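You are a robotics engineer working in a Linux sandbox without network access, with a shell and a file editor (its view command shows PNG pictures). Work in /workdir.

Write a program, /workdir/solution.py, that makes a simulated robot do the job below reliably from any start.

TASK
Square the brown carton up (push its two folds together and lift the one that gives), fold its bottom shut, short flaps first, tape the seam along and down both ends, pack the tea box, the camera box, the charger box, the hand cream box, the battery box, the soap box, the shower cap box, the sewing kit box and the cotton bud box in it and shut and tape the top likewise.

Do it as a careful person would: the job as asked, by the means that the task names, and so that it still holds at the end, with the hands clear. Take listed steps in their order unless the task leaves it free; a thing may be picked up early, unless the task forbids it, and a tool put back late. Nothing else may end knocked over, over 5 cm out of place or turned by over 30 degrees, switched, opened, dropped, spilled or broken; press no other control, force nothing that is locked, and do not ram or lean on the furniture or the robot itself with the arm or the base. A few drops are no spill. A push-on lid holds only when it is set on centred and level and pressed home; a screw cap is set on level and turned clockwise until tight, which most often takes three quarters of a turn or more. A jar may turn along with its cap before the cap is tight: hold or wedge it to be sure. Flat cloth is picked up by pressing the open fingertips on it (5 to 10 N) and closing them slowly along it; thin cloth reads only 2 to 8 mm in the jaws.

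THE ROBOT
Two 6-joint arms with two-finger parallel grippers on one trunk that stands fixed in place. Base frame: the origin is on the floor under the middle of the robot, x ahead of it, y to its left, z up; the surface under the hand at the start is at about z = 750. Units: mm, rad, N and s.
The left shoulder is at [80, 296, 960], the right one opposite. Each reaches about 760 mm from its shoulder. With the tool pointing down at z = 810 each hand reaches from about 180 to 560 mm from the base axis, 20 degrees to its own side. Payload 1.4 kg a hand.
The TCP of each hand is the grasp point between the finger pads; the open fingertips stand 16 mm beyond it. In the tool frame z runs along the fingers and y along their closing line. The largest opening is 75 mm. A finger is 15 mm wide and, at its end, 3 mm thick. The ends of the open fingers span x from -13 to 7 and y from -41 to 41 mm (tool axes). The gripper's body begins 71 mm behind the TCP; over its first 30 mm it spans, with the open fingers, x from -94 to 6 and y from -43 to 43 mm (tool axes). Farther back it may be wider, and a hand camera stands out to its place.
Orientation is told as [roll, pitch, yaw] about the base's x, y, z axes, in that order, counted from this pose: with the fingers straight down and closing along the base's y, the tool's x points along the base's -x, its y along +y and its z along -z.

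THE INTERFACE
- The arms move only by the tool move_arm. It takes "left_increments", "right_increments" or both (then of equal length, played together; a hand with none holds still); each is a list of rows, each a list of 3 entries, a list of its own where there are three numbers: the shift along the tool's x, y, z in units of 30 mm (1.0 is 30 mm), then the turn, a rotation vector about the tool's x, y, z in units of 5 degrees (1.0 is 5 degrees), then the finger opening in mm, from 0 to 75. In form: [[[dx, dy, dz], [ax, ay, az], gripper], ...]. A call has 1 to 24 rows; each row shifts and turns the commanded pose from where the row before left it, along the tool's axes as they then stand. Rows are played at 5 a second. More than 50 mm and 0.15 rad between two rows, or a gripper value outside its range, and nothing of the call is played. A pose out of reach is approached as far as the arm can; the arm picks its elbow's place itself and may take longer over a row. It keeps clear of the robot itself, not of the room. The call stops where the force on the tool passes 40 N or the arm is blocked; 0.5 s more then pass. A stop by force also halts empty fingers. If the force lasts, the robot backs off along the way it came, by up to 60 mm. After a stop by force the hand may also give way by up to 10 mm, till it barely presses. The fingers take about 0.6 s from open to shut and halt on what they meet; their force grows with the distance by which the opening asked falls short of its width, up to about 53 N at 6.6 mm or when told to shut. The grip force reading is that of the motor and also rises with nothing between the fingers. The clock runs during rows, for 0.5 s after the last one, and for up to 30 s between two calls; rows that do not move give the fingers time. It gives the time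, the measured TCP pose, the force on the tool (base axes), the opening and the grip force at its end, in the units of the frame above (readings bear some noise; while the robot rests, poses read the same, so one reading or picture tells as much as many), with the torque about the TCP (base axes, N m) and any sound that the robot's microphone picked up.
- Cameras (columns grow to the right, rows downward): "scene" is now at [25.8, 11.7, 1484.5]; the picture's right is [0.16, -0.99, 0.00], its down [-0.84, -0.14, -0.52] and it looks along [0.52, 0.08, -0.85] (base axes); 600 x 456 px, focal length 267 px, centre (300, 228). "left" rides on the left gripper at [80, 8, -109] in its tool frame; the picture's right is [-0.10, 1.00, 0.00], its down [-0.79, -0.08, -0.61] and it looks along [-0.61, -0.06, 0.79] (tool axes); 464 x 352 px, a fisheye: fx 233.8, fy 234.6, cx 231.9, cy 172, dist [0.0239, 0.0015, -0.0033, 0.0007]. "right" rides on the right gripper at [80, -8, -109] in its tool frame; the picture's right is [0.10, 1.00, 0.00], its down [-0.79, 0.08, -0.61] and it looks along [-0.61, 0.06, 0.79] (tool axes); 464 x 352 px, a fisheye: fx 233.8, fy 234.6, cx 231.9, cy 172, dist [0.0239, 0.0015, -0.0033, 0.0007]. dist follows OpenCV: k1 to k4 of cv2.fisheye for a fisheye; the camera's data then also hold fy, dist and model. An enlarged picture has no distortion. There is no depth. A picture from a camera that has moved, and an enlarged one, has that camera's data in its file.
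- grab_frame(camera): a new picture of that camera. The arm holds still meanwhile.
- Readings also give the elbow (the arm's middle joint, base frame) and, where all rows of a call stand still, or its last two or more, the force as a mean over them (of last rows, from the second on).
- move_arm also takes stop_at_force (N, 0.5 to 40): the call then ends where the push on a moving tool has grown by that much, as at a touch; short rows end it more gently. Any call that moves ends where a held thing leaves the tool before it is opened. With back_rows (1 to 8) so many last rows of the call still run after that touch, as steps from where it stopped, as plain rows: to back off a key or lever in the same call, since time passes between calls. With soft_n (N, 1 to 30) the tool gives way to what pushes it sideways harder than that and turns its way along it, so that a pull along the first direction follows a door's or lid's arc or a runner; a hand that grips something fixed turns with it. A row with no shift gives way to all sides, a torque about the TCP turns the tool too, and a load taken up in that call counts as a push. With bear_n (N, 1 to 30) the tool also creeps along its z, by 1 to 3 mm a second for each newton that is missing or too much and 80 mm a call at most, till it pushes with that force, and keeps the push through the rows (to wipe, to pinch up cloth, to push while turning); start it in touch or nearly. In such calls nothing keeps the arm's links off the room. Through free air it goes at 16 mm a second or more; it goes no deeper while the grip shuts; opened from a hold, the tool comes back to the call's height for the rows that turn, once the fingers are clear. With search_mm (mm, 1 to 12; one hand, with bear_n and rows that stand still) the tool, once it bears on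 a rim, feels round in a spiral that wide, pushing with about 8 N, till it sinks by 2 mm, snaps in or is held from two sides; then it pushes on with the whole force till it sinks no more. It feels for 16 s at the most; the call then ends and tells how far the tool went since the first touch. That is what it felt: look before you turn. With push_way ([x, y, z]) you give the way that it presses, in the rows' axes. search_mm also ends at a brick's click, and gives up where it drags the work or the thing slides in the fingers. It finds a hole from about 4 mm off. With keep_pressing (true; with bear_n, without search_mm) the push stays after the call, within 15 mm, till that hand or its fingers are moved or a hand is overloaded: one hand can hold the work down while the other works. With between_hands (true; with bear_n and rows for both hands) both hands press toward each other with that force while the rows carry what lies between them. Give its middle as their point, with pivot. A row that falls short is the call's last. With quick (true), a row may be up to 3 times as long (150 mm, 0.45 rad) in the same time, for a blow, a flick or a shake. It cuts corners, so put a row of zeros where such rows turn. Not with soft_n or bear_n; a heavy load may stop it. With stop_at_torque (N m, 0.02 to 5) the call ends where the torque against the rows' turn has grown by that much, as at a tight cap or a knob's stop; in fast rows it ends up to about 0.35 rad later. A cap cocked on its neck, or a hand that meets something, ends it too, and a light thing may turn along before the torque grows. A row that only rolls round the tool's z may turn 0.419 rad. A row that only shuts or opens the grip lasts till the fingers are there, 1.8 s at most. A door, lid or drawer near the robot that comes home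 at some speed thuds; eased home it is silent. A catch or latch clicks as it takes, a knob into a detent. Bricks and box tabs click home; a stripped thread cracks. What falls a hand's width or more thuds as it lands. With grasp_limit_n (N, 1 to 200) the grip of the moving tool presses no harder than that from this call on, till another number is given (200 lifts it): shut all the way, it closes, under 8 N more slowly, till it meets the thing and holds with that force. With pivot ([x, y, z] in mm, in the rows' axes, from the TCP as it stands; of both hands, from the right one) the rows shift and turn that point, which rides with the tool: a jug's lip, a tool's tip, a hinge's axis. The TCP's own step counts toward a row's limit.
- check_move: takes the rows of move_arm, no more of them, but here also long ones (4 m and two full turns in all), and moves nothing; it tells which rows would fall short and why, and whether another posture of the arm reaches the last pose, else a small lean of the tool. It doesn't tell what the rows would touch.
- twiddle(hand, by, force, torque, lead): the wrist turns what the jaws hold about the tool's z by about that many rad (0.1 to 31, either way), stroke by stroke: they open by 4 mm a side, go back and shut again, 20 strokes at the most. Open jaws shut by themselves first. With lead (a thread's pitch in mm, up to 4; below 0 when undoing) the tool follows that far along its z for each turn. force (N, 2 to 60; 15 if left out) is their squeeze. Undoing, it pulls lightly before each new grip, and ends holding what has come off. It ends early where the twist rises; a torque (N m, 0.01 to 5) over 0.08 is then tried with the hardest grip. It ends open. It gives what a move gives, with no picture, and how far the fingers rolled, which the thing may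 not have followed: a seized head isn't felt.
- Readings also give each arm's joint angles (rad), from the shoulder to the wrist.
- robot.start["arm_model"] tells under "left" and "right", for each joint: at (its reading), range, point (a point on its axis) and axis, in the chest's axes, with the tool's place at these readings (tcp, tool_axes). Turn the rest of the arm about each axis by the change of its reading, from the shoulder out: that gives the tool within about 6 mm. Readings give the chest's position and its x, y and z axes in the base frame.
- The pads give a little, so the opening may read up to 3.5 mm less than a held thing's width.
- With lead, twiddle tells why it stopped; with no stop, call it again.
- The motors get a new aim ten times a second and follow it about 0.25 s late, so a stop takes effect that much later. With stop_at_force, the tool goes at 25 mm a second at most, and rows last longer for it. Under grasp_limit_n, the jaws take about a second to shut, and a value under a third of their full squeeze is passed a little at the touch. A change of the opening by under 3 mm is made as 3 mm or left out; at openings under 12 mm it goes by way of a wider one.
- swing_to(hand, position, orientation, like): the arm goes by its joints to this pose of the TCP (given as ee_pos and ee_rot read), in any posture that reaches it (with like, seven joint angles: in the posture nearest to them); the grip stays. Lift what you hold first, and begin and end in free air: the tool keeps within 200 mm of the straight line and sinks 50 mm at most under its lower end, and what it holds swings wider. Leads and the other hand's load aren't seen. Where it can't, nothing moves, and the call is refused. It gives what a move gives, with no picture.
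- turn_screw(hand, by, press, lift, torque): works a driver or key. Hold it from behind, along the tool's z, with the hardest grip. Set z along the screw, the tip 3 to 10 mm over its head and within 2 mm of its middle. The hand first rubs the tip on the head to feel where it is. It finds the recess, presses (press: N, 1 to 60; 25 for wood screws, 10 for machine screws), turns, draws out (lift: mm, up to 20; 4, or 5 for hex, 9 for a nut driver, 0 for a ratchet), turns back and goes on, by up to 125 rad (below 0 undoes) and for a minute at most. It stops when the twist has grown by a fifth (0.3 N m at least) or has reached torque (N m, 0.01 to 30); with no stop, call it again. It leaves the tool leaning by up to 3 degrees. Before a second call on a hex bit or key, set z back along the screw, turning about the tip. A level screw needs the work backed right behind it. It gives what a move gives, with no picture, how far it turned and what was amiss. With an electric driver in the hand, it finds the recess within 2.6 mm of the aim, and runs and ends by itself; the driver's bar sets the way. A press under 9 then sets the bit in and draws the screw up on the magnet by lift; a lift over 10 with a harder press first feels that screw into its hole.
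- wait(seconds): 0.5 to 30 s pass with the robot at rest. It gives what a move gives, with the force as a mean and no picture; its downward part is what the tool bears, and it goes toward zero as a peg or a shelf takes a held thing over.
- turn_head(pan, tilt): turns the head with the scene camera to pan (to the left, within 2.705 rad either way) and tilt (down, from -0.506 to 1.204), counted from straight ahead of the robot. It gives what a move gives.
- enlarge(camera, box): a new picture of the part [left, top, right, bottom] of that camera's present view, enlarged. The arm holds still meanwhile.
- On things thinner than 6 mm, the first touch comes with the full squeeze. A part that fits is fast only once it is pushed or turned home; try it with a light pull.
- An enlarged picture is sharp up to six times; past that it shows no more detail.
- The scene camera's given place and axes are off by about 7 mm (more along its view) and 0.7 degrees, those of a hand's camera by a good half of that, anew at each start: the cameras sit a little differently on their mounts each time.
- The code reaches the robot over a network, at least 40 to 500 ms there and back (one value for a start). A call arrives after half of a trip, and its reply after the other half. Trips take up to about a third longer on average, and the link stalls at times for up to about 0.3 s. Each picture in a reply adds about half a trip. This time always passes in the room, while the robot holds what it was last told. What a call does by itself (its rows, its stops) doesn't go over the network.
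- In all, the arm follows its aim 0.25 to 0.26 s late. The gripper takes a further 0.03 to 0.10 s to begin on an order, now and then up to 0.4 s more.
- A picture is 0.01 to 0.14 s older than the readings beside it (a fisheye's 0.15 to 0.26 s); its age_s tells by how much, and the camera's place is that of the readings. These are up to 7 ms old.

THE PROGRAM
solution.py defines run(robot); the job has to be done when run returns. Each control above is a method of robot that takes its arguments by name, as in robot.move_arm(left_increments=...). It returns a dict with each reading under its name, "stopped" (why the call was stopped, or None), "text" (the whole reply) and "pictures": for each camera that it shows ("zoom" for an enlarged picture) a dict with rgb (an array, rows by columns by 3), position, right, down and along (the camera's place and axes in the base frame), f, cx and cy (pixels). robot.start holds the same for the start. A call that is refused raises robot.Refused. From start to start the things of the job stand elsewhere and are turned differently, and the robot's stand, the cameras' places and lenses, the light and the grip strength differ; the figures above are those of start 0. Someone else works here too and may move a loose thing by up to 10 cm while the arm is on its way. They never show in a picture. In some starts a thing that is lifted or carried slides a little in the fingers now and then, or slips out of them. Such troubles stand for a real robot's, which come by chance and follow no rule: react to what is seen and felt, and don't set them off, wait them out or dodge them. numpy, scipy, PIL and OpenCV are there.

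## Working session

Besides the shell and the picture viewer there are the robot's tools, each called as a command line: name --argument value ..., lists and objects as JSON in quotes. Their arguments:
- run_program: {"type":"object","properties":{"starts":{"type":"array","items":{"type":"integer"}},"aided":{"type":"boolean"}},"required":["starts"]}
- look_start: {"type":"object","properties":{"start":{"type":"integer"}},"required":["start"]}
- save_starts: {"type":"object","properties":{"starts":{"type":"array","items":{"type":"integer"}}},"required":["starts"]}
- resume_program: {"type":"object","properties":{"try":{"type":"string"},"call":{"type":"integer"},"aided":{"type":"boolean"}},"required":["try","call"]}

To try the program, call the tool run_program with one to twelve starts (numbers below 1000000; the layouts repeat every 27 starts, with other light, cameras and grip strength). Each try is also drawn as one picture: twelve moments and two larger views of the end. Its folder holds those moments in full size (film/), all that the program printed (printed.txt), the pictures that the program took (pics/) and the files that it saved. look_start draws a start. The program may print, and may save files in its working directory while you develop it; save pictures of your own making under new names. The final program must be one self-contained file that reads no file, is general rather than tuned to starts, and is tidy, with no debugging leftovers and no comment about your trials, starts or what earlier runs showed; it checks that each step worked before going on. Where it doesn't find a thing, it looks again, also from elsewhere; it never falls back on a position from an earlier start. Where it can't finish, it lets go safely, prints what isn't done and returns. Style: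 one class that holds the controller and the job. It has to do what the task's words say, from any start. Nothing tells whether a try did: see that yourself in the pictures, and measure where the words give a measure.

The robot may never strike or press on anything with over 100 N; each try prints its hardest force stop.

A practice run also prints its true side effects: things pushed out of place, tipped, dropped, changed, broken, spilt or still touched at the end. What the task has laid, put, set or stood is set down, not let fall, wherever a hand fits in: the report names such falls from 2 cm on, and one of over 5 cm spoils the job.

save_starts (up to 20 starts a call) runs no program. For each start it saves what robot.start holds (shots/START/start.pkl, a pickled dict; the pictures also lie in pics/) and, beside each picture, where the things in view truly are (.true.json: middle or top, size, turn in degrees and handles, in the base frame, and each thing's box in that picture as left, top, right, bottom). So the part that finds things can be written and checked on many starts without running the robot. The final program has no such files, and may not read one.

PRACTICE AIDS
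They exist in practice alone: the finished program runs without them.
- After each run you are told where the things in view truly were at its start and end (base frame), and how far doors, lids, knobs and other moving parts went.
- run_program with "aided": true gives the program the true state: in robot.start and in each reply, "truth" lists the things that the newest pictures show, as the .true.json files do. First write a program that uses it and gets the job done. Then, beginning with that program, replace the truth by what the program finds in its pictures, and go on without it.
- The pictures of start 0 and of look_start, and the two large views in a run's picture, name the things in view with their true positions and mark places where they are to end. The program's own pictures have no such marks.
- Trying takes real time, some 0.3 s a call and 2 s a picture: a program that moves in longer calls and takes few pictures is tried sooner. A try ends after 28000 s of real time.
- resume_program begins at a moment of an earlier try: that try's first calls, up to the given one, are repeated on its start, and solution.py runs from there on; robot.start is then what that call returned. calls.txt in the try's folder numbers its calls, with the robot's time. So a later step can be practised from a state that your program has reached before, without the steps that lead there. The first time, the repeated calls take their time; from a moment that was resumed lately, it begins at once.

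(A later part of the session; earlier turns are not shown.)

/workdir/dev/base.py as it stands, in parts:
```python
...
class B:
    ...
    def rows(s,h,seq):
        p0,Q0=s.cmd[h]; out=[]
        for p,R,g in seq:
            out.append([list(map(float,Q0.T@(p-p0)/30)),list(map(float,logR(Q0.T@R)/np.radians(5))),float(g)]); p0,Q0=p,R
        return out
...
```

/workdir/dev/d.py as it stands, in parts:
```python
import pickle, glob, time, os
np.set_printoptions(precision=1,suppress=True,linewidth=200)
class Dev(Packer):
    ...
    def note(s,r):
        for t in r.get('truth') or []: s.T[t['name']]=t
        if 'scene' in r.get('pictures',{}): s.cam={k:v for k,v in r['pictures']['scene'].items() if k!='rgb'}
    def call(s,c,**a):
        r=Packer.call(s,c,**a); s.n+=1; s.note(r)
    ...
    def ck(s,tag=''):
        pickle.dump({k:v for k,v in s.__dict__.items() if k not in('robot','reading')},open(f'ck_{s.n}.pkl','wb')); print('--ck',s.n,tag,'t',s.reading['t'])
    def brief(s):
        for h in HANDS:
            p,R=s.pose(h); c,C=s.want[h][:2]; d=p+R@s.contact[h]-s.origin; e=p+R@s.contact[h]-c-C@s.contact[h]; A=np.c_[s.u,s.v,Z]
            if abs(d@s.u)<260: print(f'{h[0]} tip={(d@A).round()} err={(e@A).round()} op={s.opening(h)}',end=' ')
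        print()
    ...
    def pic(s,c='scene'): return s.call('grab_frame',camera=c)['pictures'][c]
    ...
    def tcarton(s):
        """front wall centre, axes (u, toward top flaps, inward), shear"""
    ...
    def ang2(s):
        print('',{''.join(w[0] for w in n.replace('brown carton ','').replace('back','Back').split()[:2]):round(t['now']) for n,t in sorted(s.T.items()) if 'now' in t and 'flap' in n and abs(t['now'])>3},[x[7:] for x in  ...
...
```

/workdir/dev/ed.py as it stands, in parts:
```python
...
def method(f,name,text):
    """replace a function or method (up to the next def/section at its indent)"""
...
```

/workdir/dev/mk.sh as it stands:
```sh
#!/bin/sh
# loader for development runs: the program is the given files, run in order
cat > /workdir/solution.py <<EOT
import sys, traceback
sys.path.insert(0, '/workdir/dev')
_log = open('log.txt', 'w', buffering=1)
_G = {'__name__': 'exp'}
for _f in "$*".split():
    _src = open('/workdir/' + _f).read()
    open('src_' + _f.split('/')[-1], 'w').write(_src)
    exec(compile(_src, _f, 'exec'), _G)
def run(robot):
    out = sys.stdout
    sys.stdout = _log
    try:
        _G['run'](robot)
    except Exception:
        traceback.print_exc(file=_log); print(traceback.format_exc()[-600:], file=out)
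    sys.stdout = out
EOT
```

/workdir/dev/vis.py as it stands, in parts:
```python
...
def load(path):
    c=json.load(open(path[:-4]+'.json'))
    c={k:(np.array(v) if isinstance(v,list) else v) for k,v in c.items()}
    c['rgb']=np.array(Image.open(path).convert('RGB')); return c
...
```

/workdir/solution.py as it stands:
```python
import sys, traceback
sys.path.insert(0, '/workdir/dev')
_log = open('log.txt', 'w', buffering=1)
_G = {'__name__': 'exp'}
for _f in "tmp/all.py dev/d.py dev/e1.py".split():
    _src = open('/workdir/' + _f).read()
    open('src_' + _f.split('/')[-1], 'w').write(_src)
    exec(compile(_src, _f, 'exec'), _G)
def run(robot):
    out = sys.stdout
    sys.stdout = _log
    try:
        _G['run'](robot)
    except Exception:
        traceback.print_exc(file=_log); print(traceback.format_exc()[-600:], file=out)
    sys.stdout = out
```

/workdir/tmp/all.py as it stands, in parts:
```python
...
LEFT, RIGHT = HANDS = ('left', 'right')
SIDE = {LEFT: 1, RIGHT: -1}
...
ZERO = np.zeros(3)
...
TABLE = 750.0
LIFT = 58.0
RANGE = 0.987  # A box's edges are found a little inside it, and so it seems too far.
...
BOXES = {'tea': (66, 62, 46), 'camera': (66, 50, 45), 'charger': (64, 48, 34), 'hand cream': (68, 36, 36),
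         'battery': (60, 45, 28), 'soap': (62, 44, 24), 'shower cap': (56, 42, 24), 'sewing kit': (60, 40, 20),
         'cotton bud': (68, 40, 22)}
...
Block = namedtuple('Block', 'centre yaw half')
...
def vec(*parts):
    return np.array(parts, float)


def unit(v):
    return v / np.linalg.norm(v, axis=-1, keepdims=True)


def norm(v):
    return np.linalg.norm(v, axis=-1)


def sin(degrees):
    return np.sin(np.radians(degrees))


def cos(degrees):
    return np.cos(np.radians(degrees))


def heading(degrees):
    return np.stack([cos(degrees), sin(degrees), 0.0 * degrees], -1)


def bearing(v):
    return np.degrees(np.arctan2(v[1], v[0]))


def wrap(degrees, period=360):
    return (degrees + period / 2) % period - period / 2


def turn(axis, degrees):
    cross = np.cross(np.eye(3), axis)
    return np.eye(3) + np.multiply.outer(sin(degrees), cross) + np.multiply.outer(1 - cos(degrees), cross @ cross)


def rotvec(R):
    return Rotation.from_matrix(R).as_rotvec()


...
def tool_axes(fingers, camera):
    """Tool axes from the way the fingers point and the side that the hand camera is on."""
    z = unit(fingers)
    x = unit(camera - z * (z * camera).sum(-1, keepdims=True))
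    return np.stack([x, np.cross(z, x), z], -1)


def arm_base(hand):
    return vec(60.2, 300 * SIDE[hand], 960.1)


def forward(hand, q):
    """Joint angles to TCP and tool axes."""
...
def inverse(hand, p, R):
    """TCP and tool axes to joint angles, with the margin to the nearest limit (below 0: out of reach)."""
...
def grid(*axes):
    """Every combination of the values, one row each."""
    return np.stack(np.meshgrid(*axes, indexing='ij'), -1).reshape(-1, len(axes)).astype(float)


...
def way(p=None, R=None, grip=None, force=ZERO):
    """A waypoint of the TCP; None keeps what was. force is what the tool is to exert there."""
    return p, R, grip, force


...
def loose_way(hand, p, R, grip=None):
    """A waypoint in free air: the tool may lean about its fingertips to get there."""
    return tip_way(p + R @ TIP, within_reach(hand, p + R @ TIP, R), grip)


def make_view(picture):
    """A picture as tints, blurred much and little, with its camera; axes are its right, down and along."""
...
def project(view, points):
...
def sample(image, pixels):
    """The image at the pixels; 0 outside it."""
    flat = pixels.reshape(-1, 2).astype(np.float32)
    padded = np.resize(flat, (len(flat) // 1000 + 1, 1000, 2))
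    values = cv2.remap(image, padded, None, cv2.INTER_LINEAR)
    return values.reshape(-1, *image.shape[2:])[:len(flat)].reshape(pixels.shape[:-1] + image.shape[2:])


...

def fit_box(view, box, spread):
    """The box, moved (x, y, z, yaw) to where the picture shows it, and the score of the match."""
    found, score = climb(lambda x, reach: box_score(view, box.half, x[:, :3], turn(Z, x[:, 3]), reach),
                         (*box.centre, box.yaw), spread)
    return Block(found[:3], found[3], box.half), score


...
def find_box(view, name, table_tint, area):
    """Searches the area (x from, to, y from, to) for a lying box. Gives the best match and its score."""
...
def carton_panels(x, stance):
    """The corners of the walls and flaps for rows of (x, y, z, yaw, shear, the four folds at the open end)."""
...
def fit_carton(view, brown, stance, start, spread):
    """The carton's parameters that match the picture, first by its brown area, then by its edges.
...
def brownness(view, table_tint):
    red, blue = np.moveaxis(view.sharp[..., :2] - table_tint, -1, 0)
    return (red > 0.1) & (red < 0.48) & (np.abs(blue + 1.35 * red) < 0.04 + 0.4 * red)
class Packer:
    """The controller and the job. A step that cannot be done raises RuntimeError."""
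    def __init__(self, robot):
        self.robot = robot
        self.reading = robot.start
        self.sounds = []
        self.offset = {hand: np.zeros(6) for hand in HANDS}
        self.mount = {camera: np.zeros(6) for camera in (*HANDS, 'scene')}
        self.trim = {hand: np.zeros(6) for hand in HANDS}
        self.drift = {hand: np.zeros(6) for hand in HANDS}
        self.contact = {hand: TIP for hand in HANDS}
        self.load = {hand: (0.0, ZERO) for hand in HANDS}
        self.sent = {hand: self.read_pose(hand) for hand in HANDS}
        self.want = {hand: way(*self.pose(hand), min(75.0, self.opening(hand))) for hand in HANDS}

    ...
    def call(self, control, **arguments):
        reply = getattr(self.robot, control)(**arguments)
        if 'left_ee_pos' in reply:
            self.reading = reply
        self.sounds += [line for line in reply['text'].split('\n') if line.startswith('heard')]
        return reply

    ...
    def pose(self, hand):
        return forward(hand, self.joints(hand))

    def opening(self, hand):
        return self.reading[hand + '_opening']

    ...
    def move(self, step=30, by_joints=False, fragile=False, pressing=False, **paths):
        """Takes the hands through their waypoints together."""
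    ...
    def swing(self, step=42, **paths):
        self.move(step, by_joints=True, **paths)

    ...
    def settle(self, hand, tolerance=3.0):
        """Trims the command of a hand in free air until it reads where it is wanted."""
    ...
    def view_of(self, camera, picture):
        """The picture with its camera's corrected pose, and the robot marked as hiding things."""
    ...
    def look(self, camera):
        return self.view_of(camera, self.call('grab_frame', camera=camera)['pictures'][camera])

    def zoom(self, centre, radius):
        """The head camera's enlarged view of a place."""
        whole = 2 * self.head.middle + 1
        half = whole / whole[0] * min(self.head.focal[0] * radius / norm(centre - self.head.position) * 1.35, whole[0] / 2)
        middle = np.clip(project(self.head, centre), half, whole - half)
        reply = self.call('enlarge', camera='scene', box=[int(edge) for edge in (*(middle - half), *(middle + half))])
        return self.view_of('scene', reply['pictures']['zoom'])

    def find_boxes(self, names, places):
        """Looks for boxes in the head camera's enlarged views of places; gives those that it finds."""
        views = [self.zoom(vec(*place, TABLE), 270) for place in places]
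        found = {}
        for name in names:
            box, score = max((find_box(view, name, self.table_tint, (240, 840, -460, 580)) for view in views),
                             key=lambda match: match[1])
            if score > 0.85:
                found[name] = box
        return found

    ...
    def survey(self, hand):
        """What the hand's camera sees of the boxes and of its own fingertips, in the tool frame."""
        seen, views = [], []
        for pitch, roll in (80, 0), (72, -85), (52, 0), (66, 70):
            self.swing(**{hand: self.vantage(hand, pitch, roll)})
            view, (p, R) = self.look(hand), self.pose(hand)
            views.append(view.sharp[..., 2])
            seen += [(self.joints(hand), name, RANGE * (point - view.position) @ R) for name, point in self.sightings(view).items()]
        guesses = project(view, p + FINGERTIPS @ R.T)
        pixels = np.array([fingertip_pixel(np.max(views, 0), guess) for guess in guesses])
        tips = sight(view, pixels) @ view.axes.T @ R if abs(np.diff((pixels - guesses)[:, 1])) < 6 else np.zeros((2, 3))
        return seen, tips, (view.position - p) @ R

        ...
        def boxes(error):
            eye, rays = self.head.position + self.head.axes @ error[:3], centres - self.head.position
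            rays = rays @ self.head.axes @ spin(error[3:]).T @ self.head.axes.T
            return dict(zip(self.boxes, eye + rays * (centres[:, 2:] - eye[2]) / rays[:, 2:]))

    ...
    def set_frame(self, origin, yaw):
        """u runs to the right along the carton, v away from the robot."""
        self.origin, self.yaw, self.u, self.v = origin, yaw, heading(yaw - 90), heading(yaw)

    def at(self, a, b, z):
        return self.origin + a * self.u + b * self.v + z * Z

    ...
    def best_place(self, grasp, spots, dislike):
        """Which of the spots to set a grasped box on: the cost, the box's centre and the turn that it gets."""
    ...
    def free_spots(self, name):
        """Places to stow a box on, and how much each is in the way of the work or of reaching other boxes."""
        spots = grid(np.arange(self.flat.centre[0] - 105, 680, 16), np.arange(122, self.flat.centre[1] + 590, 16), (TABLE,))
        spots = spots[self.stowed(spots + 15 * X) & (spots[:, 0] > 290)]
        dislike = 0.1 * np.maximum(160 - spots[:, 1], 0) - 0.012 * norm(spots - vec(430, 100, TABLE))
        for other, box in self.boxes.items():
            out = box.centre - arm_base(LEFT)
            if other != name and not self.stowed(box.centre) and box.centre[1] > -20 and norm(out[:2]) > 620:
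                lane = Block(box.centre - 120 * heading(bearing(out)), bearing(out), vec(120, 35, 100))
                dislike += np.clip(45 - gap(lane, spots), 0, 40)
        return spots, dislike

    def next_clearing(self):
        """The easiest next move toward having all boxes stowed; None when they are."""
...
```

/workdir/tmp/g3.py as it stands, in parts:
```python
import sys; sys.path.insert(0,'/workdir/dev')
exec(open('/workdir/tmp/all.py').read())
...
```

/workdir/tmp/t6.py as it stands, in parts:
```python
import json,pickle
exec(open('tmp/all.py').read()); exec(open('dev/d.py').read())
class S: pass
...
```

```bash
cd /workdir && python3 - <<'E'
import sys; sys.path.insert(0,'dev'); from ed import *
method('src/e_boxes.py','hover','''
    def limit_grip(self, hand, newtons):
        self.call('move_arm', grasp_limit_n=newtons, **{hand + '_increments': [[[0, 0, 0], [0, 0, 0], self.want[hand][2]]]})

    def aim(self, grasp):
        """Looks at a box from above the grasp. Gives the grasp corrected, or None if the box is elsewhere."""
        hand, box = grasp.hand, self.boxes[grasp.name]
        p, R = self.want[hand][:2]
        vantage = grasp.p + LIFT * Z - 45 * grasp.R[:, 2] * (1, 1, 0)
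        self.swing(**{hand: [loose_way(hand, np.r_[p[:2], max(p[2], 870)], R),
                             loose_way(hand, np.r_[vantage[:2], 880], grasp.R, grasp.opening)]})
        self.move(**{hand: loose_way(hand, vantage, grasp.R)})
        view = self.look(hand)
        seen, score = max((fit_box(view, box._replace(yaw=box.yaw + quarter), (7, 7, 4, 4), 18)
                           for quarter in (0, 90)[:1 + (grasp.name == 'tea')]), key=lambda match: match[1])
        seen = seen._replace(centre=view.position + RANGE * (seen.centre - view.position))
        self.report(grasp, box, seen, score)
        if score < 0.8 or abs(seen.centre[2] - box.centre[2]) > 18:
            self.find_again()
            return None
        self.boxes[grasp.name] = seen._replace(centre=np.r_[seen.centre[:2], box.centre[2]])
        if norm(seen.centre - box.centre) > 22 or abs(seen.yaw - box.yaw) > 12:
            return None
        Q = turn(Z, seen.yaw - box.yaw)
        return grasp._replace(p=seen.centre + Q @ (grasp.p - box.centre), R=Q @ grasp.R)

    def find_again(self):
        """Takes the hands out of the way and looks for all boxes that are still on the table."""
        for hand in HANDS:
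            p, R = self.want[hand][:2]
            self.swing(**{hand: loose_way(hand, np.r_[p[:2], max(p[2], 880)], R)})
        self.park()
        self.boxes = self.find_boxes(list(self.boxes))

    def holds(self, grasp):
        return abs(self.opening(grasp.hand) - grasp.width + 1) < 6

    def pick(self, grasp):
        """Grasps a box and lifts it. Tells whether that worked."""
        hand = grasp.hand
        self.move(**{hand: way(grasp.p + 38 * Z, grasp.R)})
        self.settle(hand, 2)
        self.move(10, **{hand: way(grasp.p)})
        self.brief(hand)
        if self.pose(hand)[0][2] - grasp.p[2] < 7:
            self.move(**{hand: way(grip=0)})
            self.brief(hand)
            if self.holds(grasp):
                self.move(15, **{hand: way(grasp.p + LIFT * Z)})
                if self.holds(grasp):
                    return True
        self.move(**{hand: [way(grip=75), way(grasp.p + LIFT * Z)]})
        self.find_again()
        return False

    def put(self, grasp, centre, angle):
        """Carries a box low over the table and sets it down."""
        hand, box = grasp.hand, self.boxes[grasp.name]
        base, Q = arm_base(hand), turn(Z, wrap(angle))
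        a, b = grasp.p - base, centre + Q @ (grasp.p - np.r_[box.centre[:2], box.centre[2]]) - base
        path = []
        for share in np.linspace(0, 1, 5)[1:]:
            radius, azimuth = ((1 - share) * vec(norm(a[:2]), bearing(a)) + share * vec(norm(b[:2]), bearing(b)))
            path.append(way(base + radius * heading(azimuth) + (max(a[2], b[2]) + LIFT) * Z, turn(Z, share * wrap(angle)) @ grasp.R))
        self.move(25, **{hand: path})
        if not self.holds(grasp):
            self.move(**{hand: way(grip=75)})
            return self.find_again()
        self.move(15, **{hand: way(base + b + 15 * Z)})
        self.settle(hand, 2)
        self.move(8, **{hand: way(base + b - 2 * Z)})
        self.brief(hand)
        self.move(**{hand: [way(grip=grasp.opening), way(base + b + LIFT * Z)]})
        self.boxes[grasp.name] = Block(centre, box.yaw + angle, box.half)

    def pull(self, grasp):
        """Draws a box nearer under the shut fingertips."""
        hand, box = grasp.hand, self.boxes[grasp.name]
        out = (box.centre - arm_base(hand)) * (1, 1, 0)
        shift = -unit(out) * np.clip(norm(out) - 665, 30, 65)
        self.move(**{hand: way(grasp.p + 15 * Z, grasp.R)})
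        self.settle(hand, 2)
        self.move(8, pressing=True, **{hand: [way(grasp.p), way(force=-4 * Z), way(grasp.p + shift, force=1.5 * unit(shift) - 4 * Z),
                                              way(), way(grasp.p + shift + 30 * Z)]})
        self.boxes[grasp.name] = box._replace(centre=box.centre + shift)

    def clear_work_area(self):
        """Stows all boxes on the left; the right hand passes those that only it can reach by way of the flat carton."""
        last = LEFT
        for _ in range(45):
            grasp = self.next_clearing()
            if grasp is None:
                return self.rise(last)
            if grasp.cost > 500:
                raise RuntimeError(f'the {grasp.name} box is out of reach')
            if grasp.hand != last:
                self.rise(last)
                last = grasp.hand
            grasp = self.aim(grasp)
            if grasp and not grasp.width:
                self.pull(grasp)
            elif grasp:
                spots = self.free_spots(grasp.name) if last == LEFT else (self.relay[None], ZERO)
                cost, centre, angle = self.best_place(grasp, *spots)
                if cost > 500:
                    raise RuntimeError(f'there is no room for the {grasp.name} box')
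                if self.pick(grasp):
                    self.put(grasp, centre, angle)
        raise RuntimeError('the boxes cannot be cleared away')

    def rise(self, hand):
        """Takes a hand straight up from among the boxes and parks it."""
        p, R = self.want[hand][:2]
        self.swing(**{hand: loose_way(hand, np.r_[p[:2], max(p[2], 880)], R)})
        self.park(hand)
''')
method('src/e_boxes.py','find_again','''
    def find_again(self):
        """Takes the hands out of the way and looks for all boxes that are still on the table."""
        for hand in HANDS:
            self.rise(hand)
        self.boxes = self.find_boxes(list(self.boxes))
''')
sub('src/a_vision.py','def fit_box(view, box, spread):','def fit_box(view, box, spread, rounds=12):')
sub('src/a_vision.py','(*box.centre, box.yaw), spread)','(*box.centre, box.yaw), spread, rounds)')
method('src/c_look.py','find_boxes','''
    def find_boxes(self, names):
        """Finds the boxes in the head camera's enlarged views, with the hands parked elsewhere if need be."""
        best = dict.fromkeys(names, (None, 0))
        for attempt in range(3):
            for place in (480, 270), (560, -90):
                view = self.zoom(vec(*place, TABLE), 270 + 60 * attempt)
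                for name in [name for name in names if best[name][1] < 1.6]:
                    match = find_box(view, name, self.table_tint, (240, 840, -460, 580))
                    best[name] = max(best[name], match, key=lambda match: match[1])
            missing = [name for name in names if best[name][1] < 0.95]
            if not missing:
                return {name: best[name][0] for name in names}
            self.park(aside=(60, -60, 0)[attempt])
        raise RuntimeError('cannot find the ' + ', '.join(missing) + ' box')

    def see_carton(self, stance, guess, spread):
        """Finds the carton near the guess (x, y, yaw, shear, four folds) and sets the frame by it."""
        x, spread = np.insert(vec(*guess), 2, TABLE), np.insert(vec(*spread), 2, 0)
        for attempt in range(3):
            view = self.zoom(carton_panels(x[None], stance).mean((0, 1, 2)), 200 + 2 * spread[0])
            found, inside, around = fit_carton(view, brownness(view, self.table_tint), stance, x, spread)
            self.report_carton(stance, x, found, inside, around)
            if inside > 0.85 and around < 0.2 and norm(found[:2] - x[:2]) < 60:
                break
            x[:2], spread[[0, 1, 3]] = found[:2], (45, 45, 15)
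        else:
            raise RuntimeError('cannot make out the carton')
        (lying, shut), self.shear, self.folds = stance, found[4], found[5:]
        shift = -85 * cos(self.shear) * heading(found[3] - 90) if lying else (98.6 if shut else 182.6) * Z
        self.set_frame(found[:3] + shift, found[3])

    def see_flat(self, centre, spread):
        self.see_carton((True, False), (*centre[:2], 0, 2, 0, 0, 0, 0), (spread, spread, 18, 0, 0, 0, 0, 0))
        self.flat = self.fixtures['flat'] = Block(self.at(85, 0, 0), self.yaw, vec(136, 205, 12))
        self.relay = self.at(-30, 0, 12)

    def take_stock(self):
        """Finds the boxes and the carton, and calibrates the arms and cameras on the boxes."""
        self.swing(**{hand: loose_way(hand, np.r_[p[:2], 1040], R) for hand, (p, R, _, _) in self.want.items()})
        self.park()
        self.call('turn_head', pan=0, tilt=1.0)
        self.head = self.look('scene')
        table = grid(np.arange(380, 660, 10), np.arange(100, 380, 10), (TABLE,))
        self.table_tint = np.median(sample(self.head.sharp, project(self.head, table)), 0)[:2]
        self.boxes = self.find_boxes(list(BOXES))
        self.see_flat(vec(450, -170), 80)
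        self.fixtures['sheet'] = Block(vec(max(box.centre[0] for box in self.boxes.values()) + 112, 0, 780), 0, vec(50, 500, 300))
        self.fixtures['wall'] = Block(vec(400, self.origin[1] + 640, 1000), 0, vec(450, 50, 300))
        self.calibrate({hand: self.survey(hand) for hand in HANDS})
        self.see_flat(self.flat.centre, 15)
''')
sub('src/c_look.py',"        return seen, tips, (view","        self.park(hand)\n        return seen, tips, (view")
sub('src/b_motion.py',"        self.sounds = []\n","        self.sounds, self.boxes, self.fixtures = [], {}, {}\n")
method('src/d_job.py','park','''
    def park(self, *hands, aside=0):
        """Takes hands up and aside, out of the head camera's view of the work."""
        self.swing(**{hand: way(vec(310 - aside / 2, (340 + aside) * SIDE[hand], 1040),
                                tool_axes(heading(SIDE[hand] * 10) * 0.3 - Z, -X)) for hand in hands or HANDS})
''')
sub('src/e_boxes.py',"self.flat.centre[1] + 590, 16)","self.fixtures['wall'].centre[1] - 135, 16)")
E
grep -n "flat" src/e_boxes.py; python3 - <<'E'
import sys; sys.path.insert(0,'/workdir/dev'); from ed import *
sub('dev/d.py',"    def brief(s):\n        for h in HANDS:","""    def view_of(s,c,pic):
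        v=Packer.view_of(s,c,pic); s.last=(c,pic,v.position,v.axes,np.packbits(v.clear>0)); return v
    def keep(s,kind,*a): pickle.dump((s.last,getattr(s,'table_tint',None),a),open(f'v_{s.n:04d}_{kind}.pkl','wb'))
    def report(s,g,box,seen,score):
        t=s.T.get(g.name+' box'); s.keep('box',g,box,seen,t)
        print(f"{s.n} {g.name[:5]} {g.hand[0]} {'grasp' if g.width else 'pull'} c={g.cost:.0f} pitch={np.degrees(np.arcsin(-g.R[2,2])):.0f} at={box.centre.round()} d={(seen.centre-box.centre).round()},{seen.yaw-box.yaw:.0f} sc={score:.1f}",t and f"true={(seen.centre-t['centre']).round()},{wrap(seen.yaw-t['yaw'],180):.0f} tilt={t.get('tilt')}")
    def report_carton(s,st,x,f,a,o):
        out=''; tr=None
        if s.reading.get('truth') or s.T:
            s.T={t['name']:t for t in s.lasttruth}|{k:v for k,v in s.T.items() if 'carton' not in k}
            if any('carton' in k for k in s.T):
                oo,R,sh,n=s.tcarton(); c=oo+R@vec(85*cos(sh),0,86*sin(sh)); ax=R[:,2]@(Z if st[0] else heading(f[3]))
                tr=(c,bearing(R[:,0])+90,sh if ax>0 else 180-sh); out=f'err={(f[:2]-c[:2]).round()} {f[3]-tr[1]:.1f} sh{f[4]-tr[2]:.0f}'
        s.keep('carton',st,x,f,tr); print(f'{s.n} carton {f[[0,1,3,4,5,6,7,8]].round()} in={a:.2f} ar={o:.2f}',out,end=''); s.ang2()
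    def calibrate(s,sv):
        print('sightings',[len(sv[h][0]) for h in HANDS],[bool(sv[h][1].any()) for h in HANDS]); Packer.calibrate(s,sv)
        print('cal',*[np.degrees(s.offset[h]) for h in HANDS],*s.mount.values())
        if s.T: print('world',np.mean([b.centre-s.T[n+' box']['centre'] for n,b in s.boxes.items() if n+' box' in s.T],0))
    def brief(s,h=None):
        if h:
            e=s.pose(h)[0]-s.want[h][0]
            if norm(e)>3.5: print('    err',sys._getframe(1).f_code.co_name,e.round(),'op',s.opening(h))
            return
        for h in HANDS:""")
sub('dev/d.py',"        for t in r.get('truth') or []: s.T[t['name']]=t\n","        for t in r.get('truth') or []: s.T[t['name']]=t\n        if r.get('pictures'): s.lasttruth=r.get('truth') or []\n")
sub('dev/d.py',"import pickle,","import sys, pickle,")
sub('dev/d.py',"not in('robot','reading')","not in('robot','reading','last')")
E
cat > dev/e1.py <<'E'
def run(robot):
    s=Dev(robot); s.take_stock(); s.ck('stock')
    for h in HANDS: s.limit_grip(h,12)
    try: s.clear_work_area()
    finally: s.pic(); s.ck('cleared')
E
cat src/*.py > tmp/all.py; python3 -c "exec(open('tmp/all.py').read())"; cat last.sh
```

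```text
77:        spots = grid(np.arange(self.flat.centre[0] - 105, 680, 16), np.arange(122, self.fixtures['wall'].centre[1] - 135, 16), (TABLE,))
188:        """Stows all boxes on the left; the right hand passes those that only it can reach by way of the flat carton."""
#!/bin/sh
ls -d /workdir/runs/* | tail -${1:-1} | head -1
```

run_program --starts '[0,2,5]' --aided true

```text
start 0: the program ran to its end; ended at 41 s after 27 calls; force stops 0; side effects: none; picture: runs/094_start0/film.png
truly, at the start (base frame, mm): brown carton middle [375.0, -38.0, 752.0], turned -78.0 degrees; tea box middle [364.0, 145.0, 773.0], turned -100.0 degrees; brown carton inside top [331.0, -47.0, 838.0], turned -78.0 degrees; camera box middle [471.0, 197.0, 772.0], turned -64.0 degrees; charger box middle [549.0, 112.0, 767.0], turned 169.0 degrees; hand cream box middle [350.0, 265.0, 768.0], turned 124.0 degrees; battery box middle [645.0, 132.0, 764.0], turned 36.0 degrees; soap box middle [647.0, 230.0, 762.0], turned 177.0 degrees; shower cap box middle [362.0, 346.0, 762.0], turned -168.0 degrees; sewing kit box middle [495.0, 290.0, 760.0], turned 75.0 degrees; cotton bud box middle [628.0, -119.0, 761.0], turned -148.0 degrees; brown carton front bottom flap middle [283.0, -57.0, 752.0], turned to 0.0 degrees (shut 90.0, open 0.0); brown carton left bottom flap middle [279.0, -22.0, 759.0], turned to 0.0 degrees (shut 90.0, open 0.0); brown carton left wall middle [367.0, -4.0, 759.0], turned to 2.0 degrees (shut 90.0, open 0.0); brown carton back bottom flap middle [317.0, -223.0, 762.0], turned to 0.0 degrees (shut 90.0, open 0.0); brown carton back wall middle [409.0, -204.0, 762.0], turned to 178.0 degrees (shut 90.0, open 0.0)
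truly, at the end (base frame, mm): brown carton middle [375.0, -38.0, 752.0], turned -78.0 degrees; tea box middle [364.0, 145.0, 773.0], turned -100.0 degrees; brown carton inside top [331.0, -47.0, 838.0], turned -78.0 degrees; camera box middle [471.0, 197.0, 772.0], turned -64.0 degrees; charger box middle [549.0, 112.0, 767.0], turned 169.0 degrees; hand cream box middle [350.0, 265.0, 768.0], turned 124.0 degrees; battery box middle [645.0, 132.0, 764.0], turned 36.0 degrees; soap box middle [647.0, 230.0, 762.0], turned 177.0 degrees; shower cap box middle [362.0, 346.0, 762.0], turned -168.0 degrees; sewing kit box middle [495.0, 290.0, 760.0], turned 75.0 degrees; cotton bud box middle [628.0, -119.0, 761.0], turned -148.0 degrees; brown carton back bottom flap middle [317.0, -223.0, 762.0], turned to 0.0 degrees (shut 90.0, open 0.0); brown carton back wall middle [409.0, -204.0, 762.0], turned to 178.0 degrees (shut 90.0, open 0.0); brown carton back top flap middle [501.0, -185.0, 762.0], turned to 0.0 degrees (shut 90.0, open 0.0); blue tape gun middle [550.0, -367.0, 779.0], turned 3.0 degrees; brown carton front bottom flap middle [283.0, -57.0, 752.0], turned to 0.0 degrees (shut 90.0, open 0.0)
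truly, parts that move: brown carton front bottom flap turns from 90 (shut) to 0 (open) degrees: 0 at the start, 0 to 0 on the way, 0 at the end; brown carton left bottom flap turns from 90 (shut) to 0 (open) degrees: 0 at the start, 0 to 0 on the way, 0 at the end; brown carton left wall turns from 90 (shut) to 0 (open) degrees: 2 at the start, 2 to 2 on the way, 2 at the end; brown carton back bottom flap turns from 90 (shut) to 0 (open) degrees: 0 at the start, 0 to 0 on the way, 0 at the end; brown carton back wall turns from 90 (shut) to 0 (open) degrees: 178 at the start, 178 to 178 on the way, 178 at the end; brown carton back top flap turns from 90 (shut) to 0 (open) degrees: 0 at the start, 0 to 0 on the way, 0 at the end; brown carton left top flap turns from 90 (shut) to 0 (open) degrees: 0 at the start, 0 to 0 on the way, 0 at the end; brown carton front top flap turns from 90 (shut) to 0 (open) degrees: 0 at the start, 0 to 0 on the way, 0 at the end
Traceback (most recent call last):
  File "solution.py", line 13, in run
    _G['run'](robot)
    ~~~~~~~~~^^^^^^^
  File "dev/e1.py", line 2, in run
  File "dev/d.py", line 24, in ck
_pickle.PicklingError: Can't pickle <class 'exp.Block'>: import of module 'exp' failed

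start 2: the program ran to its end; ended at 41 s after 27 calls; force stops 0; side effects: none; picture: runs/094_start2/film.png
truly, at the start (base frame, mm): tea box middle [472.0, 274.0, 773.0], turned 117.0 degrees; brown carton inside top [455.0, -137.0, 838.0], turned -83.0 degrees; camera box middle [668.0, 70.0, 772.0], turned 149.0 degrees; charger box middle [589.0, 296.0, 767.0], turned -136.0 degrees; hand cream box middle [507.0, 61.0, 768.0], turned 39.0 degrees; battery box middle [697.0, -161.0, 764.0], turned -80.0 degrees; soap box middle [404.0, 134.0, 762.0], turned -99.0 degrees; shower cap box middle [693.0, -30.0, 762.0], turned 91.0 degrees; sewing kit box middle [715.0, 159.0, 760.0], turned 148.0 degrees; brown carton left bottom flap middle [406.0, -108.0, 759.0], turned to 0.0 degrees (shut 90.0, open 0.0); brown carton front bottom flap middle [406.0, -143.0, 752.0], turned to 0.0 degrees (shut 90.0, open 0.0); brown carton left wall middle [495.0, -96.0, 759.0], turned to 2.0 degrees (shut 90.0, open 0.0); brown carton back bottom flap middle [428.0, -311.0, 762.0], turned to 0.0 degrees (shut 90.0, open 0.0); brown carton back wall middle [521.0, -300.0, 762.0], turned to 178.0 degrees (shut 90.0, open 0.0); brown carton left top flap middle [584.0, -85.0, 759.0], turned to 0.0 degrees (shut 90.0, open 0.0); brown carton front top flap middle [592.0, -119.0, 752.0], turned to 0.0 degrees (shut 90.0, open 0.0)
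truly, at the end (base frame, mm): brown carton middle [499.0, -131.0, 752.0], turned -83.0 degrees; tea box middle [472.0, 274.0, 773.0], turned 117.0 degrees; brown carton inside top [455.0, -137.0, 838.0], turned -83.0 degrees; camera box middle [668.0, 70.0, 772.0], turned 149.0 degrees; charger box middle [589.0, 296.0, 767.0], turned -136.0 degrees; hand cream box middle [507.0, 61.0, 768.0], turned 39.0 degrees; battery box middle [697.0, -161.0, 764.0], turned -80.0 degrees; soap box middle [404.0, 134.0, 762.0], turned -99.0 degrees; shower cap box middle [693.0, -30.0, 762.0], turned 91.0 degrees; sewing kit box middle [715.0, 159.0, 760.0], turned 148.0 degrees; cotton bud box middle [731.0, -290.0, 761.0], turned -51.0 degrees; brown carton back bottom flap middle [428.0, -311.0, 762.0], turned to 0.0 degrees (shut 90.0, open 0.0); brown carton back wall middle [521.0, -300.0, 762.0], turned to 178.0 degrees (shut 90.0, open 0.0); brown carton front bottom flap middle [406.0, -143.0, 752.0], turned to 0.0 degrees (shut 90.0, open 0.0); brown carton left bottom flap middle [406.0, -108.0, 759.0], turned to 0.0 degrees (shut 90.0, open 0.0); brown carton left wall middle [495.0, -96.0, 759.0], turned to 2.0 degrees (shut 90.0, open 0.0)
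truly, parts that move: brown carton left bottom flap turns from 90 (shut) to 0 (open) degrees: 0 at the start, 0 to 0 on the way, 0 at the end; brown carton front bottom flap turns from 90 (shut) to 0 (open) degrees: 0 at the start, 0 to 0 on the way, 0 at the end; brown carton left wall turns from 90 (shut) to 0 (open) degrees: 2 at the start, 2 to 2 on the way, 2 at the end; brown carton back bottom flap turns from 90 (shut) to 0 (open) degrees: 0 at the start, 0 to 0 on the way, 0 at the end; brown carton back wall turns from 90 (shut) to 0 (open) degrees: 178 at the start, 178 to 178 on the way, 178 at the end; brown carton left top flap turns from 90 (shut) to 0 (open) degrees: 0 at the start, 0 to 0 on the way, 0 at the end; brown carton front top flap turns from 90 (shut) to 0 (open) degrees: 0 at the start, 0 to 0 on the way, 0 at the end; brown carton back top flap turns from 90 (shut) to 0 (open) degrees: 0 at the start, 0 to 0 on the way, 0 at the end
Traceback (most recent call last):
  File "solution.py", line 13, in run
    _G['run'](robot)
    ~~~~~~~~~^^^^^^^
  File "dev/e1.py", line 2, in run
  File "dev/d.py", line 24, in ck
_pickle.PicklingError: Can't pickle <class 'exp.Block'>: import of module 'exp' failed

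start 5: the program ran to its end; ended at 50 s after 27 calls; force stops 0; side effects: none; picture: runs/094_start5/film.png
truly, at the start (base frame, mm): tea box middle [450.0, 295.0, 773.0], turned 16.0 degrees; brown carton inside top [475.0, -110.0, 838.0], turned -90.0 degrees; camera box middle [707.0, 6.0, 772.0], turned 1.0 degrees; charger box middle [509.0, 62.0, 767.0], turned 10.0 degrees; hand cream box middle [760.0, 132.0, 768.0], turned 138.0 degrees; battery box middle [719.0, -132.0, 764.0], turned 14.0 degrees; soap box middle [669.0, 229.0, 762.0], turned 69.0 degrees; shower cap box middle [549.0, 205.0, 762.0], turned 172.0 degrees; sewing kit box middle [412.0, 80.0, 760.0], turned 104.0 degrees; cotton bud box middle [737.0, -273.0, 761.0], turned -125.0 degrees; brown carton front bottom flap middle [426.0, -110.0, 752.0], turned to 0.0 degrees (shut 90.0, open 0.0); brown carton left bottom flap middle [430.0, -75.0, 759.0], turned to 0.0 degrees (shut 90.0, open 0.0); brown carton back bottom flap middle [426.0, -280.0, 762.0], turned to 0.0 degrees (shut 90.0, open 0.0); brown carton left wall middle [520.0, -75.0, 759.0], turned to 2.0 degrees (shut 90.0, open 0.0); brown carton back wall middle [520.0, -280.0, 762.0], turned to 178.0 degrees (shut 90.0, open 0.0); brown carton left top flap middle [610.0, -75.0, 759.0], turned to 0.0 degrees (shut 90.0, open 0.0)
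truly, at the end (base frame, mm): brown carton middle [520.0, -110.0, 752.0], turned -90.0 degrees; tea box middle [450.0, 295.0, 773.0], turned 16.0 degrees; brown carton inside top [475.0, -110.0, 838.0], turned -90.0 degrees; camera box middle [707.0, 6.0, 772.0], turned 1.0 degrees; charger box middle [509.0, 62.0, 767.0], turned 10.0 degrees; hand cream box middle [760.0, 132.0, 768.0], turned 138.0 degrees; battery box middle [719.0, -132.0, 764.0], turned 14.0 degrees; soap box middle [669.0, 229.0, 762.0], turned 69.0 degrees; shower cap box middle [549.0, 205.0, 762.0], turned 172.0 degrees; sewing kit box middle [412.0, 80.0, 760.0], turned 104.0 degrees; cotton bud box middle [737.0, -273.0, 761.0], turned -125.0 degrees; brown carton back bottom flap middle [426.0, -280.0, 762.0], turned to 0.0 degrees (shut 90.0, open 0.0); brown carton back wall middle [520.0, -280.0, 762.0], turned to 178.0 degrees (shut 90.0, open 0.0); blue tape gun middle [517.0, -467.0, 779.0], turned 5.0 degrees; brown carton front bottom flap middle [426.0, -110.0, 752.0], turned to 0.0 degrees (shut 90.0, open 0.0); brown carton left bottom flap middle [430.0, -75.0, 759.0], turned to 0.0 degrees (shut 90.0, open 0.0)
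truly, parts that move: brown carton front bottom flap turns from 90 (shut) to 0 (open) degrees: 0 at the start, 0 to 0 on the way, 0 at the end; brown carton left bottom flap turns from 90 (shut) to 0 (open) degrees: 0 at the start, 0 to 0 on the way, 0 at the end; brown carton back bottom flap turns from 90 (shut) to 0 (open) degrees: 0 at the start, 0 to 0 on the way, 0 at the end; brown carton left wall turns from 90 (shut) to 0 (open) degrees: 2 at the start, 2 to 2 on the way, 2 at the end; brown carton back wall turns from 90 (shut) to 0 (open) degrees: 178 at the start, 178 to 178 on the way, 178 at the end; brown carton left top flap turns from 90 (shut) to 0 (open) degrees: 0 at the start, 0 to 0 on the way, 0 at the end; brown carton back top flap turns from 90 (shut) to 0 (open) degrees: 0 at the start, 0 to 0 on the way, 0 at the end; brown carton right bottom flap turns from 90 (shut) to 0 (open) degrees: -0 at the start, -0 to -0 on the way, -0 at the end
Traceback (most recent call last):
  File "solution.py", line 13, in run
    _G['run'](robot)
    ~~~~~~~~~^^^^^^^
  File "dev/e1.py", line 2, in run
  File "dev/d.py", line 24, in ck
_pickle.PicklingError: Can't pickle <class 'exp.Block'>: import of module 'exp' failed
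```

```bash
cd /workdir && cat runs/094_start*/log.txt | grep -v "^ \|Traceback\|pickle" | cut -c1-250; python3 - <<'E'
import sys; sys.path.insert(0,'/workdir/dev'); from ed import *
sub('dev/mk.sh',"_G = {'__name__': 'exp'}","import types\nsys.modules['exp'] = types.ModuleType('exp'); _G = sys.modules['exp'].__dict__")
sub('dev/mk.sh',"print(traceback.format_exc()[-600:], file=out)","print(traceback.format_exc()[-120:], file=out)")
E
dev/mk.sh tmp/all.py dev/d.py dev/e1.py
cat > dry.py <<'E'
"""kinematic dry run of the loader's files (no physics): finds unreachable poses"""
import sys,os,re,pickle,json,glob,types,numpy as np
sys.path.insert(0,'/workdir/dev'); os.makedirs('/workdir/tmp/dry',exist_ok=True); os.chdir('/workdir/tmp/dry')
sys.modules['exp']=types.ModuleType('exp'); G=sys.modules['exp'].__dict__
os.system('cd /workdir; cat src/*.py > tmp/all.py')
for f in re.search(r'in "(.*)"\.split',open('/workdir/solution.py').read()).group(1).split(): exec(compile(open('/workdir/'+f).read(),f,'exec'),G)
from exp import *
S=int(sys.argv[1]) if len(sys.argv)>1 else 1; G['DRY']=True
T={t['name']:t for f in glob.glob(f'/workdir/shots/{S}/pics/*.true.json') for t in json.load(open(f))['things']}
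FLAT=[(375,-38,12),(470,-60,0),(500,-131,7),(456,-123,-12),(325,-192,-43),(520,-110,0),(481,-19,15),(377,15,-3),(442,-74,-10),(420,-10,0),(524,-111,-17),(410,-70,4),(389,-138,-5),(466,-101,4)][S]
class R:
    start=pickle.load(open(f'/workdir/shots/{S}/start.pkl','rb'))
    def __getattr__(s,n): return lambda **k: dict(s.start,stopped=None,text='',truth=[],pictures=dict(s.start['pictures'],zoom=s.start['pictures']['scene']))
D=Dev; rp=D.read_pose; D.read_pose=lambda s,h: s.sent[h] if hasattr(s,'sent') else rp(s,h)
ps=D.pose; D.pose=lambda s,h: s.want[h][:2] if hasattr(s,'want') else ps(s,h)
D.show=D.ang=D.ang2=D.ck=D.settle=D.where=D.note_=D.see_roller=D.touch=D.troller=D.calibrate=D.report=D.report_carton=D.report_gun=D.brief=D.check=lambda *a,**k:None
D.holds=D.pinches=lambda *a:True
D.find_boxes=lambda s,names:{n:s.boxes.get(n) or Block(vec(*T[n+' box']['centre']),T[n+' box']['yaw'],vec(*BOXES[n])/2) for n in names if n+' box' in T}
G['fit_box']=lambda v,b,*a:(b._replace(centre=v.position+(b.centre-v.position)/RANGE),2)
def lk(s,c):
    v=make_view(R.start['pictures'][c])
    if c=='scene': return v
    p,Q=s.pose(c); return v._replace(position=p+Q@[80,0,-109])
D.look=lk; D.zoom=lambda s,*a:s.look('scene')
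D.sightings=lambda s,v:{}
def fc(v,b,st,x,sp):
    x=x.copy()
    if sp[0]>70: x[:2]=vec(*FLAT[:2])+85*heading(FLAT[2]-90)[:2]; x[3]=FLAT[2]
    return x,1,0
G['fit_carton']=fc
if os.path.exists('/workdir/dev/drystub.py'): exec(open('/workdir/dev/drystub.py').read())
pl=D.play; seen=set()
def say(*a):
    if a[:3] not in seen: seen.add(a[:3]); print(' ',*a)
def caller():
    f=sys._getframe(2)
    while f.f_code.co_name in('move','swing','loose_way','<dictcomp>','<listcomp>'): f=f.f_back
    return f.f_code.co_name,f.f_lineno
def play(s,rows,*a,**k):
    for h in rows:
        q=np.array([r[0] for r in rows[h]]); p,R=forward(h,q); m=inverse(h,p,R)[1]; c=p+R@[88,0,-118]
        if m.min()<.02: say('tight',*caller(),h,round(m.min(),2),p[m.argmin()].round(),np.degrees(q[m.argmin()]).round())
        b=(c[:,0]<182)&(c[:,2]<900)
        if b.any(): say('body',*caller(),h,c[b][0].round())
    return pl(s,rows,*a,**k)
D.play=play
wr=within_reach
def wr2(h,P,R,*a,**k):
    Q=wr(h,P,R,*a,**k); d=np.degrees(rotvec(R.T@Q))
    if np.linalg.norm(d)>13: say('lean',*caller(),h,d.round())
    return Q
G['within_reach']=wr2
run(R()); print('dry ok')
E
for s in 0 2 5; do python3 dry.py $s 2>&1 | tail -12; done
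```

```text
7 carton [ 389. -121.   11.    2.    0.    0.   -0.    0.] in=0.98 ar=0.04 err=[-3.  0.] -0.6 sh1 {} []
8 carton [ 389. -121.   11.    2.    0.    0.   -0.    0.] in=0.98 ar=0.04 err=[-3.  0.] -0.5 sh1 {} []
sightings [23, 19] [True, True]
cal [-0.2  0.3  0.2  0.7  0.6  0.7] [-0.  -0.1 -0.1  0.4  1.1  0.5] [-0.6  0.9  2.2 -0.   0.3  0.1] [-3.1 -1.5  1.9 -0.   0.2  0.1] [ 0.7  1.4  9.2 -0.2  0.2 -0.4]
world [-1.7 -0.5  0.1]
27 carton [ 387. -121.   12.    2.   -0.    0.    0.    0.] in=0.97 ar=0.03 err=[-4. -0.] 0.2 sh1 {} []
7 carton [ 517. -216.    7.    2.    0.    0.    0.    0.] in=0.94 ar=0.06 err=[ 6. -1.] 0.2 sh0 {} []
8 carton [ 518. -216.    7.    2.    0.    0.    0.    0.] in=0.95 ar=0.06 err=[ 8. -1.] 0.1 sh0 {} []
sightings [21, 19] [True, True]
cal [-0.3  0.5  0.5  1.8  0.4  1.1] [-0.3  0.3  0.5  0.7 -0.9 -2.2] [ 1.8  1.3 -3.7 -0.2  0.2  0.1] [-11.8   2.7   5.9  -0.2   0.1  -0.2] [-0.4  5.4 -9.5 -0.4  0.  -0.3]
world [-4.5 -0.5  0.1]
27 carton [ 506. -216.    8.    2.    0.    0.    0.    0.] in=0.96 ar=0.06 err=[-5. -1.] 0.4 sh0 {} []
7 carton [ 515. -203.   -0.    2.   -0.    0.   -0.    0.] in=0.97 ar=0.06 err=[-5. -8.] -0.1 sh1 {} []
8 carton [ 515. -203.   -0.    2.   -0.    0.   -0.    0.] in=0.98 ar=0.06 err=[-4. -8.] -0.3 sh1 {} []
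sightings [18, 18] [True, True]
cal [-0.1  0.2 -0.  -0.1  1.1  1.2] [ 0.1 -0.7 -0.5 -0.6  0.4  3.4] [ 0.1 -2.1  2.4  0.   0.1  0. ] [ 1.7  3.8 -0.6 -0.1  0.   0.1] [-1.5 -3.4 10.8  0.2 -0.1 -0.2]
world [ 4.2 -0.9  0.1]
27 carton [ 523. -197.    0.    2.    0.    0.   -0.    0.] in=0.98 ar=0.05 err=[ 3. -2.] 0.4 sh0 {} []
dry ok
dry ok
dry ok
```

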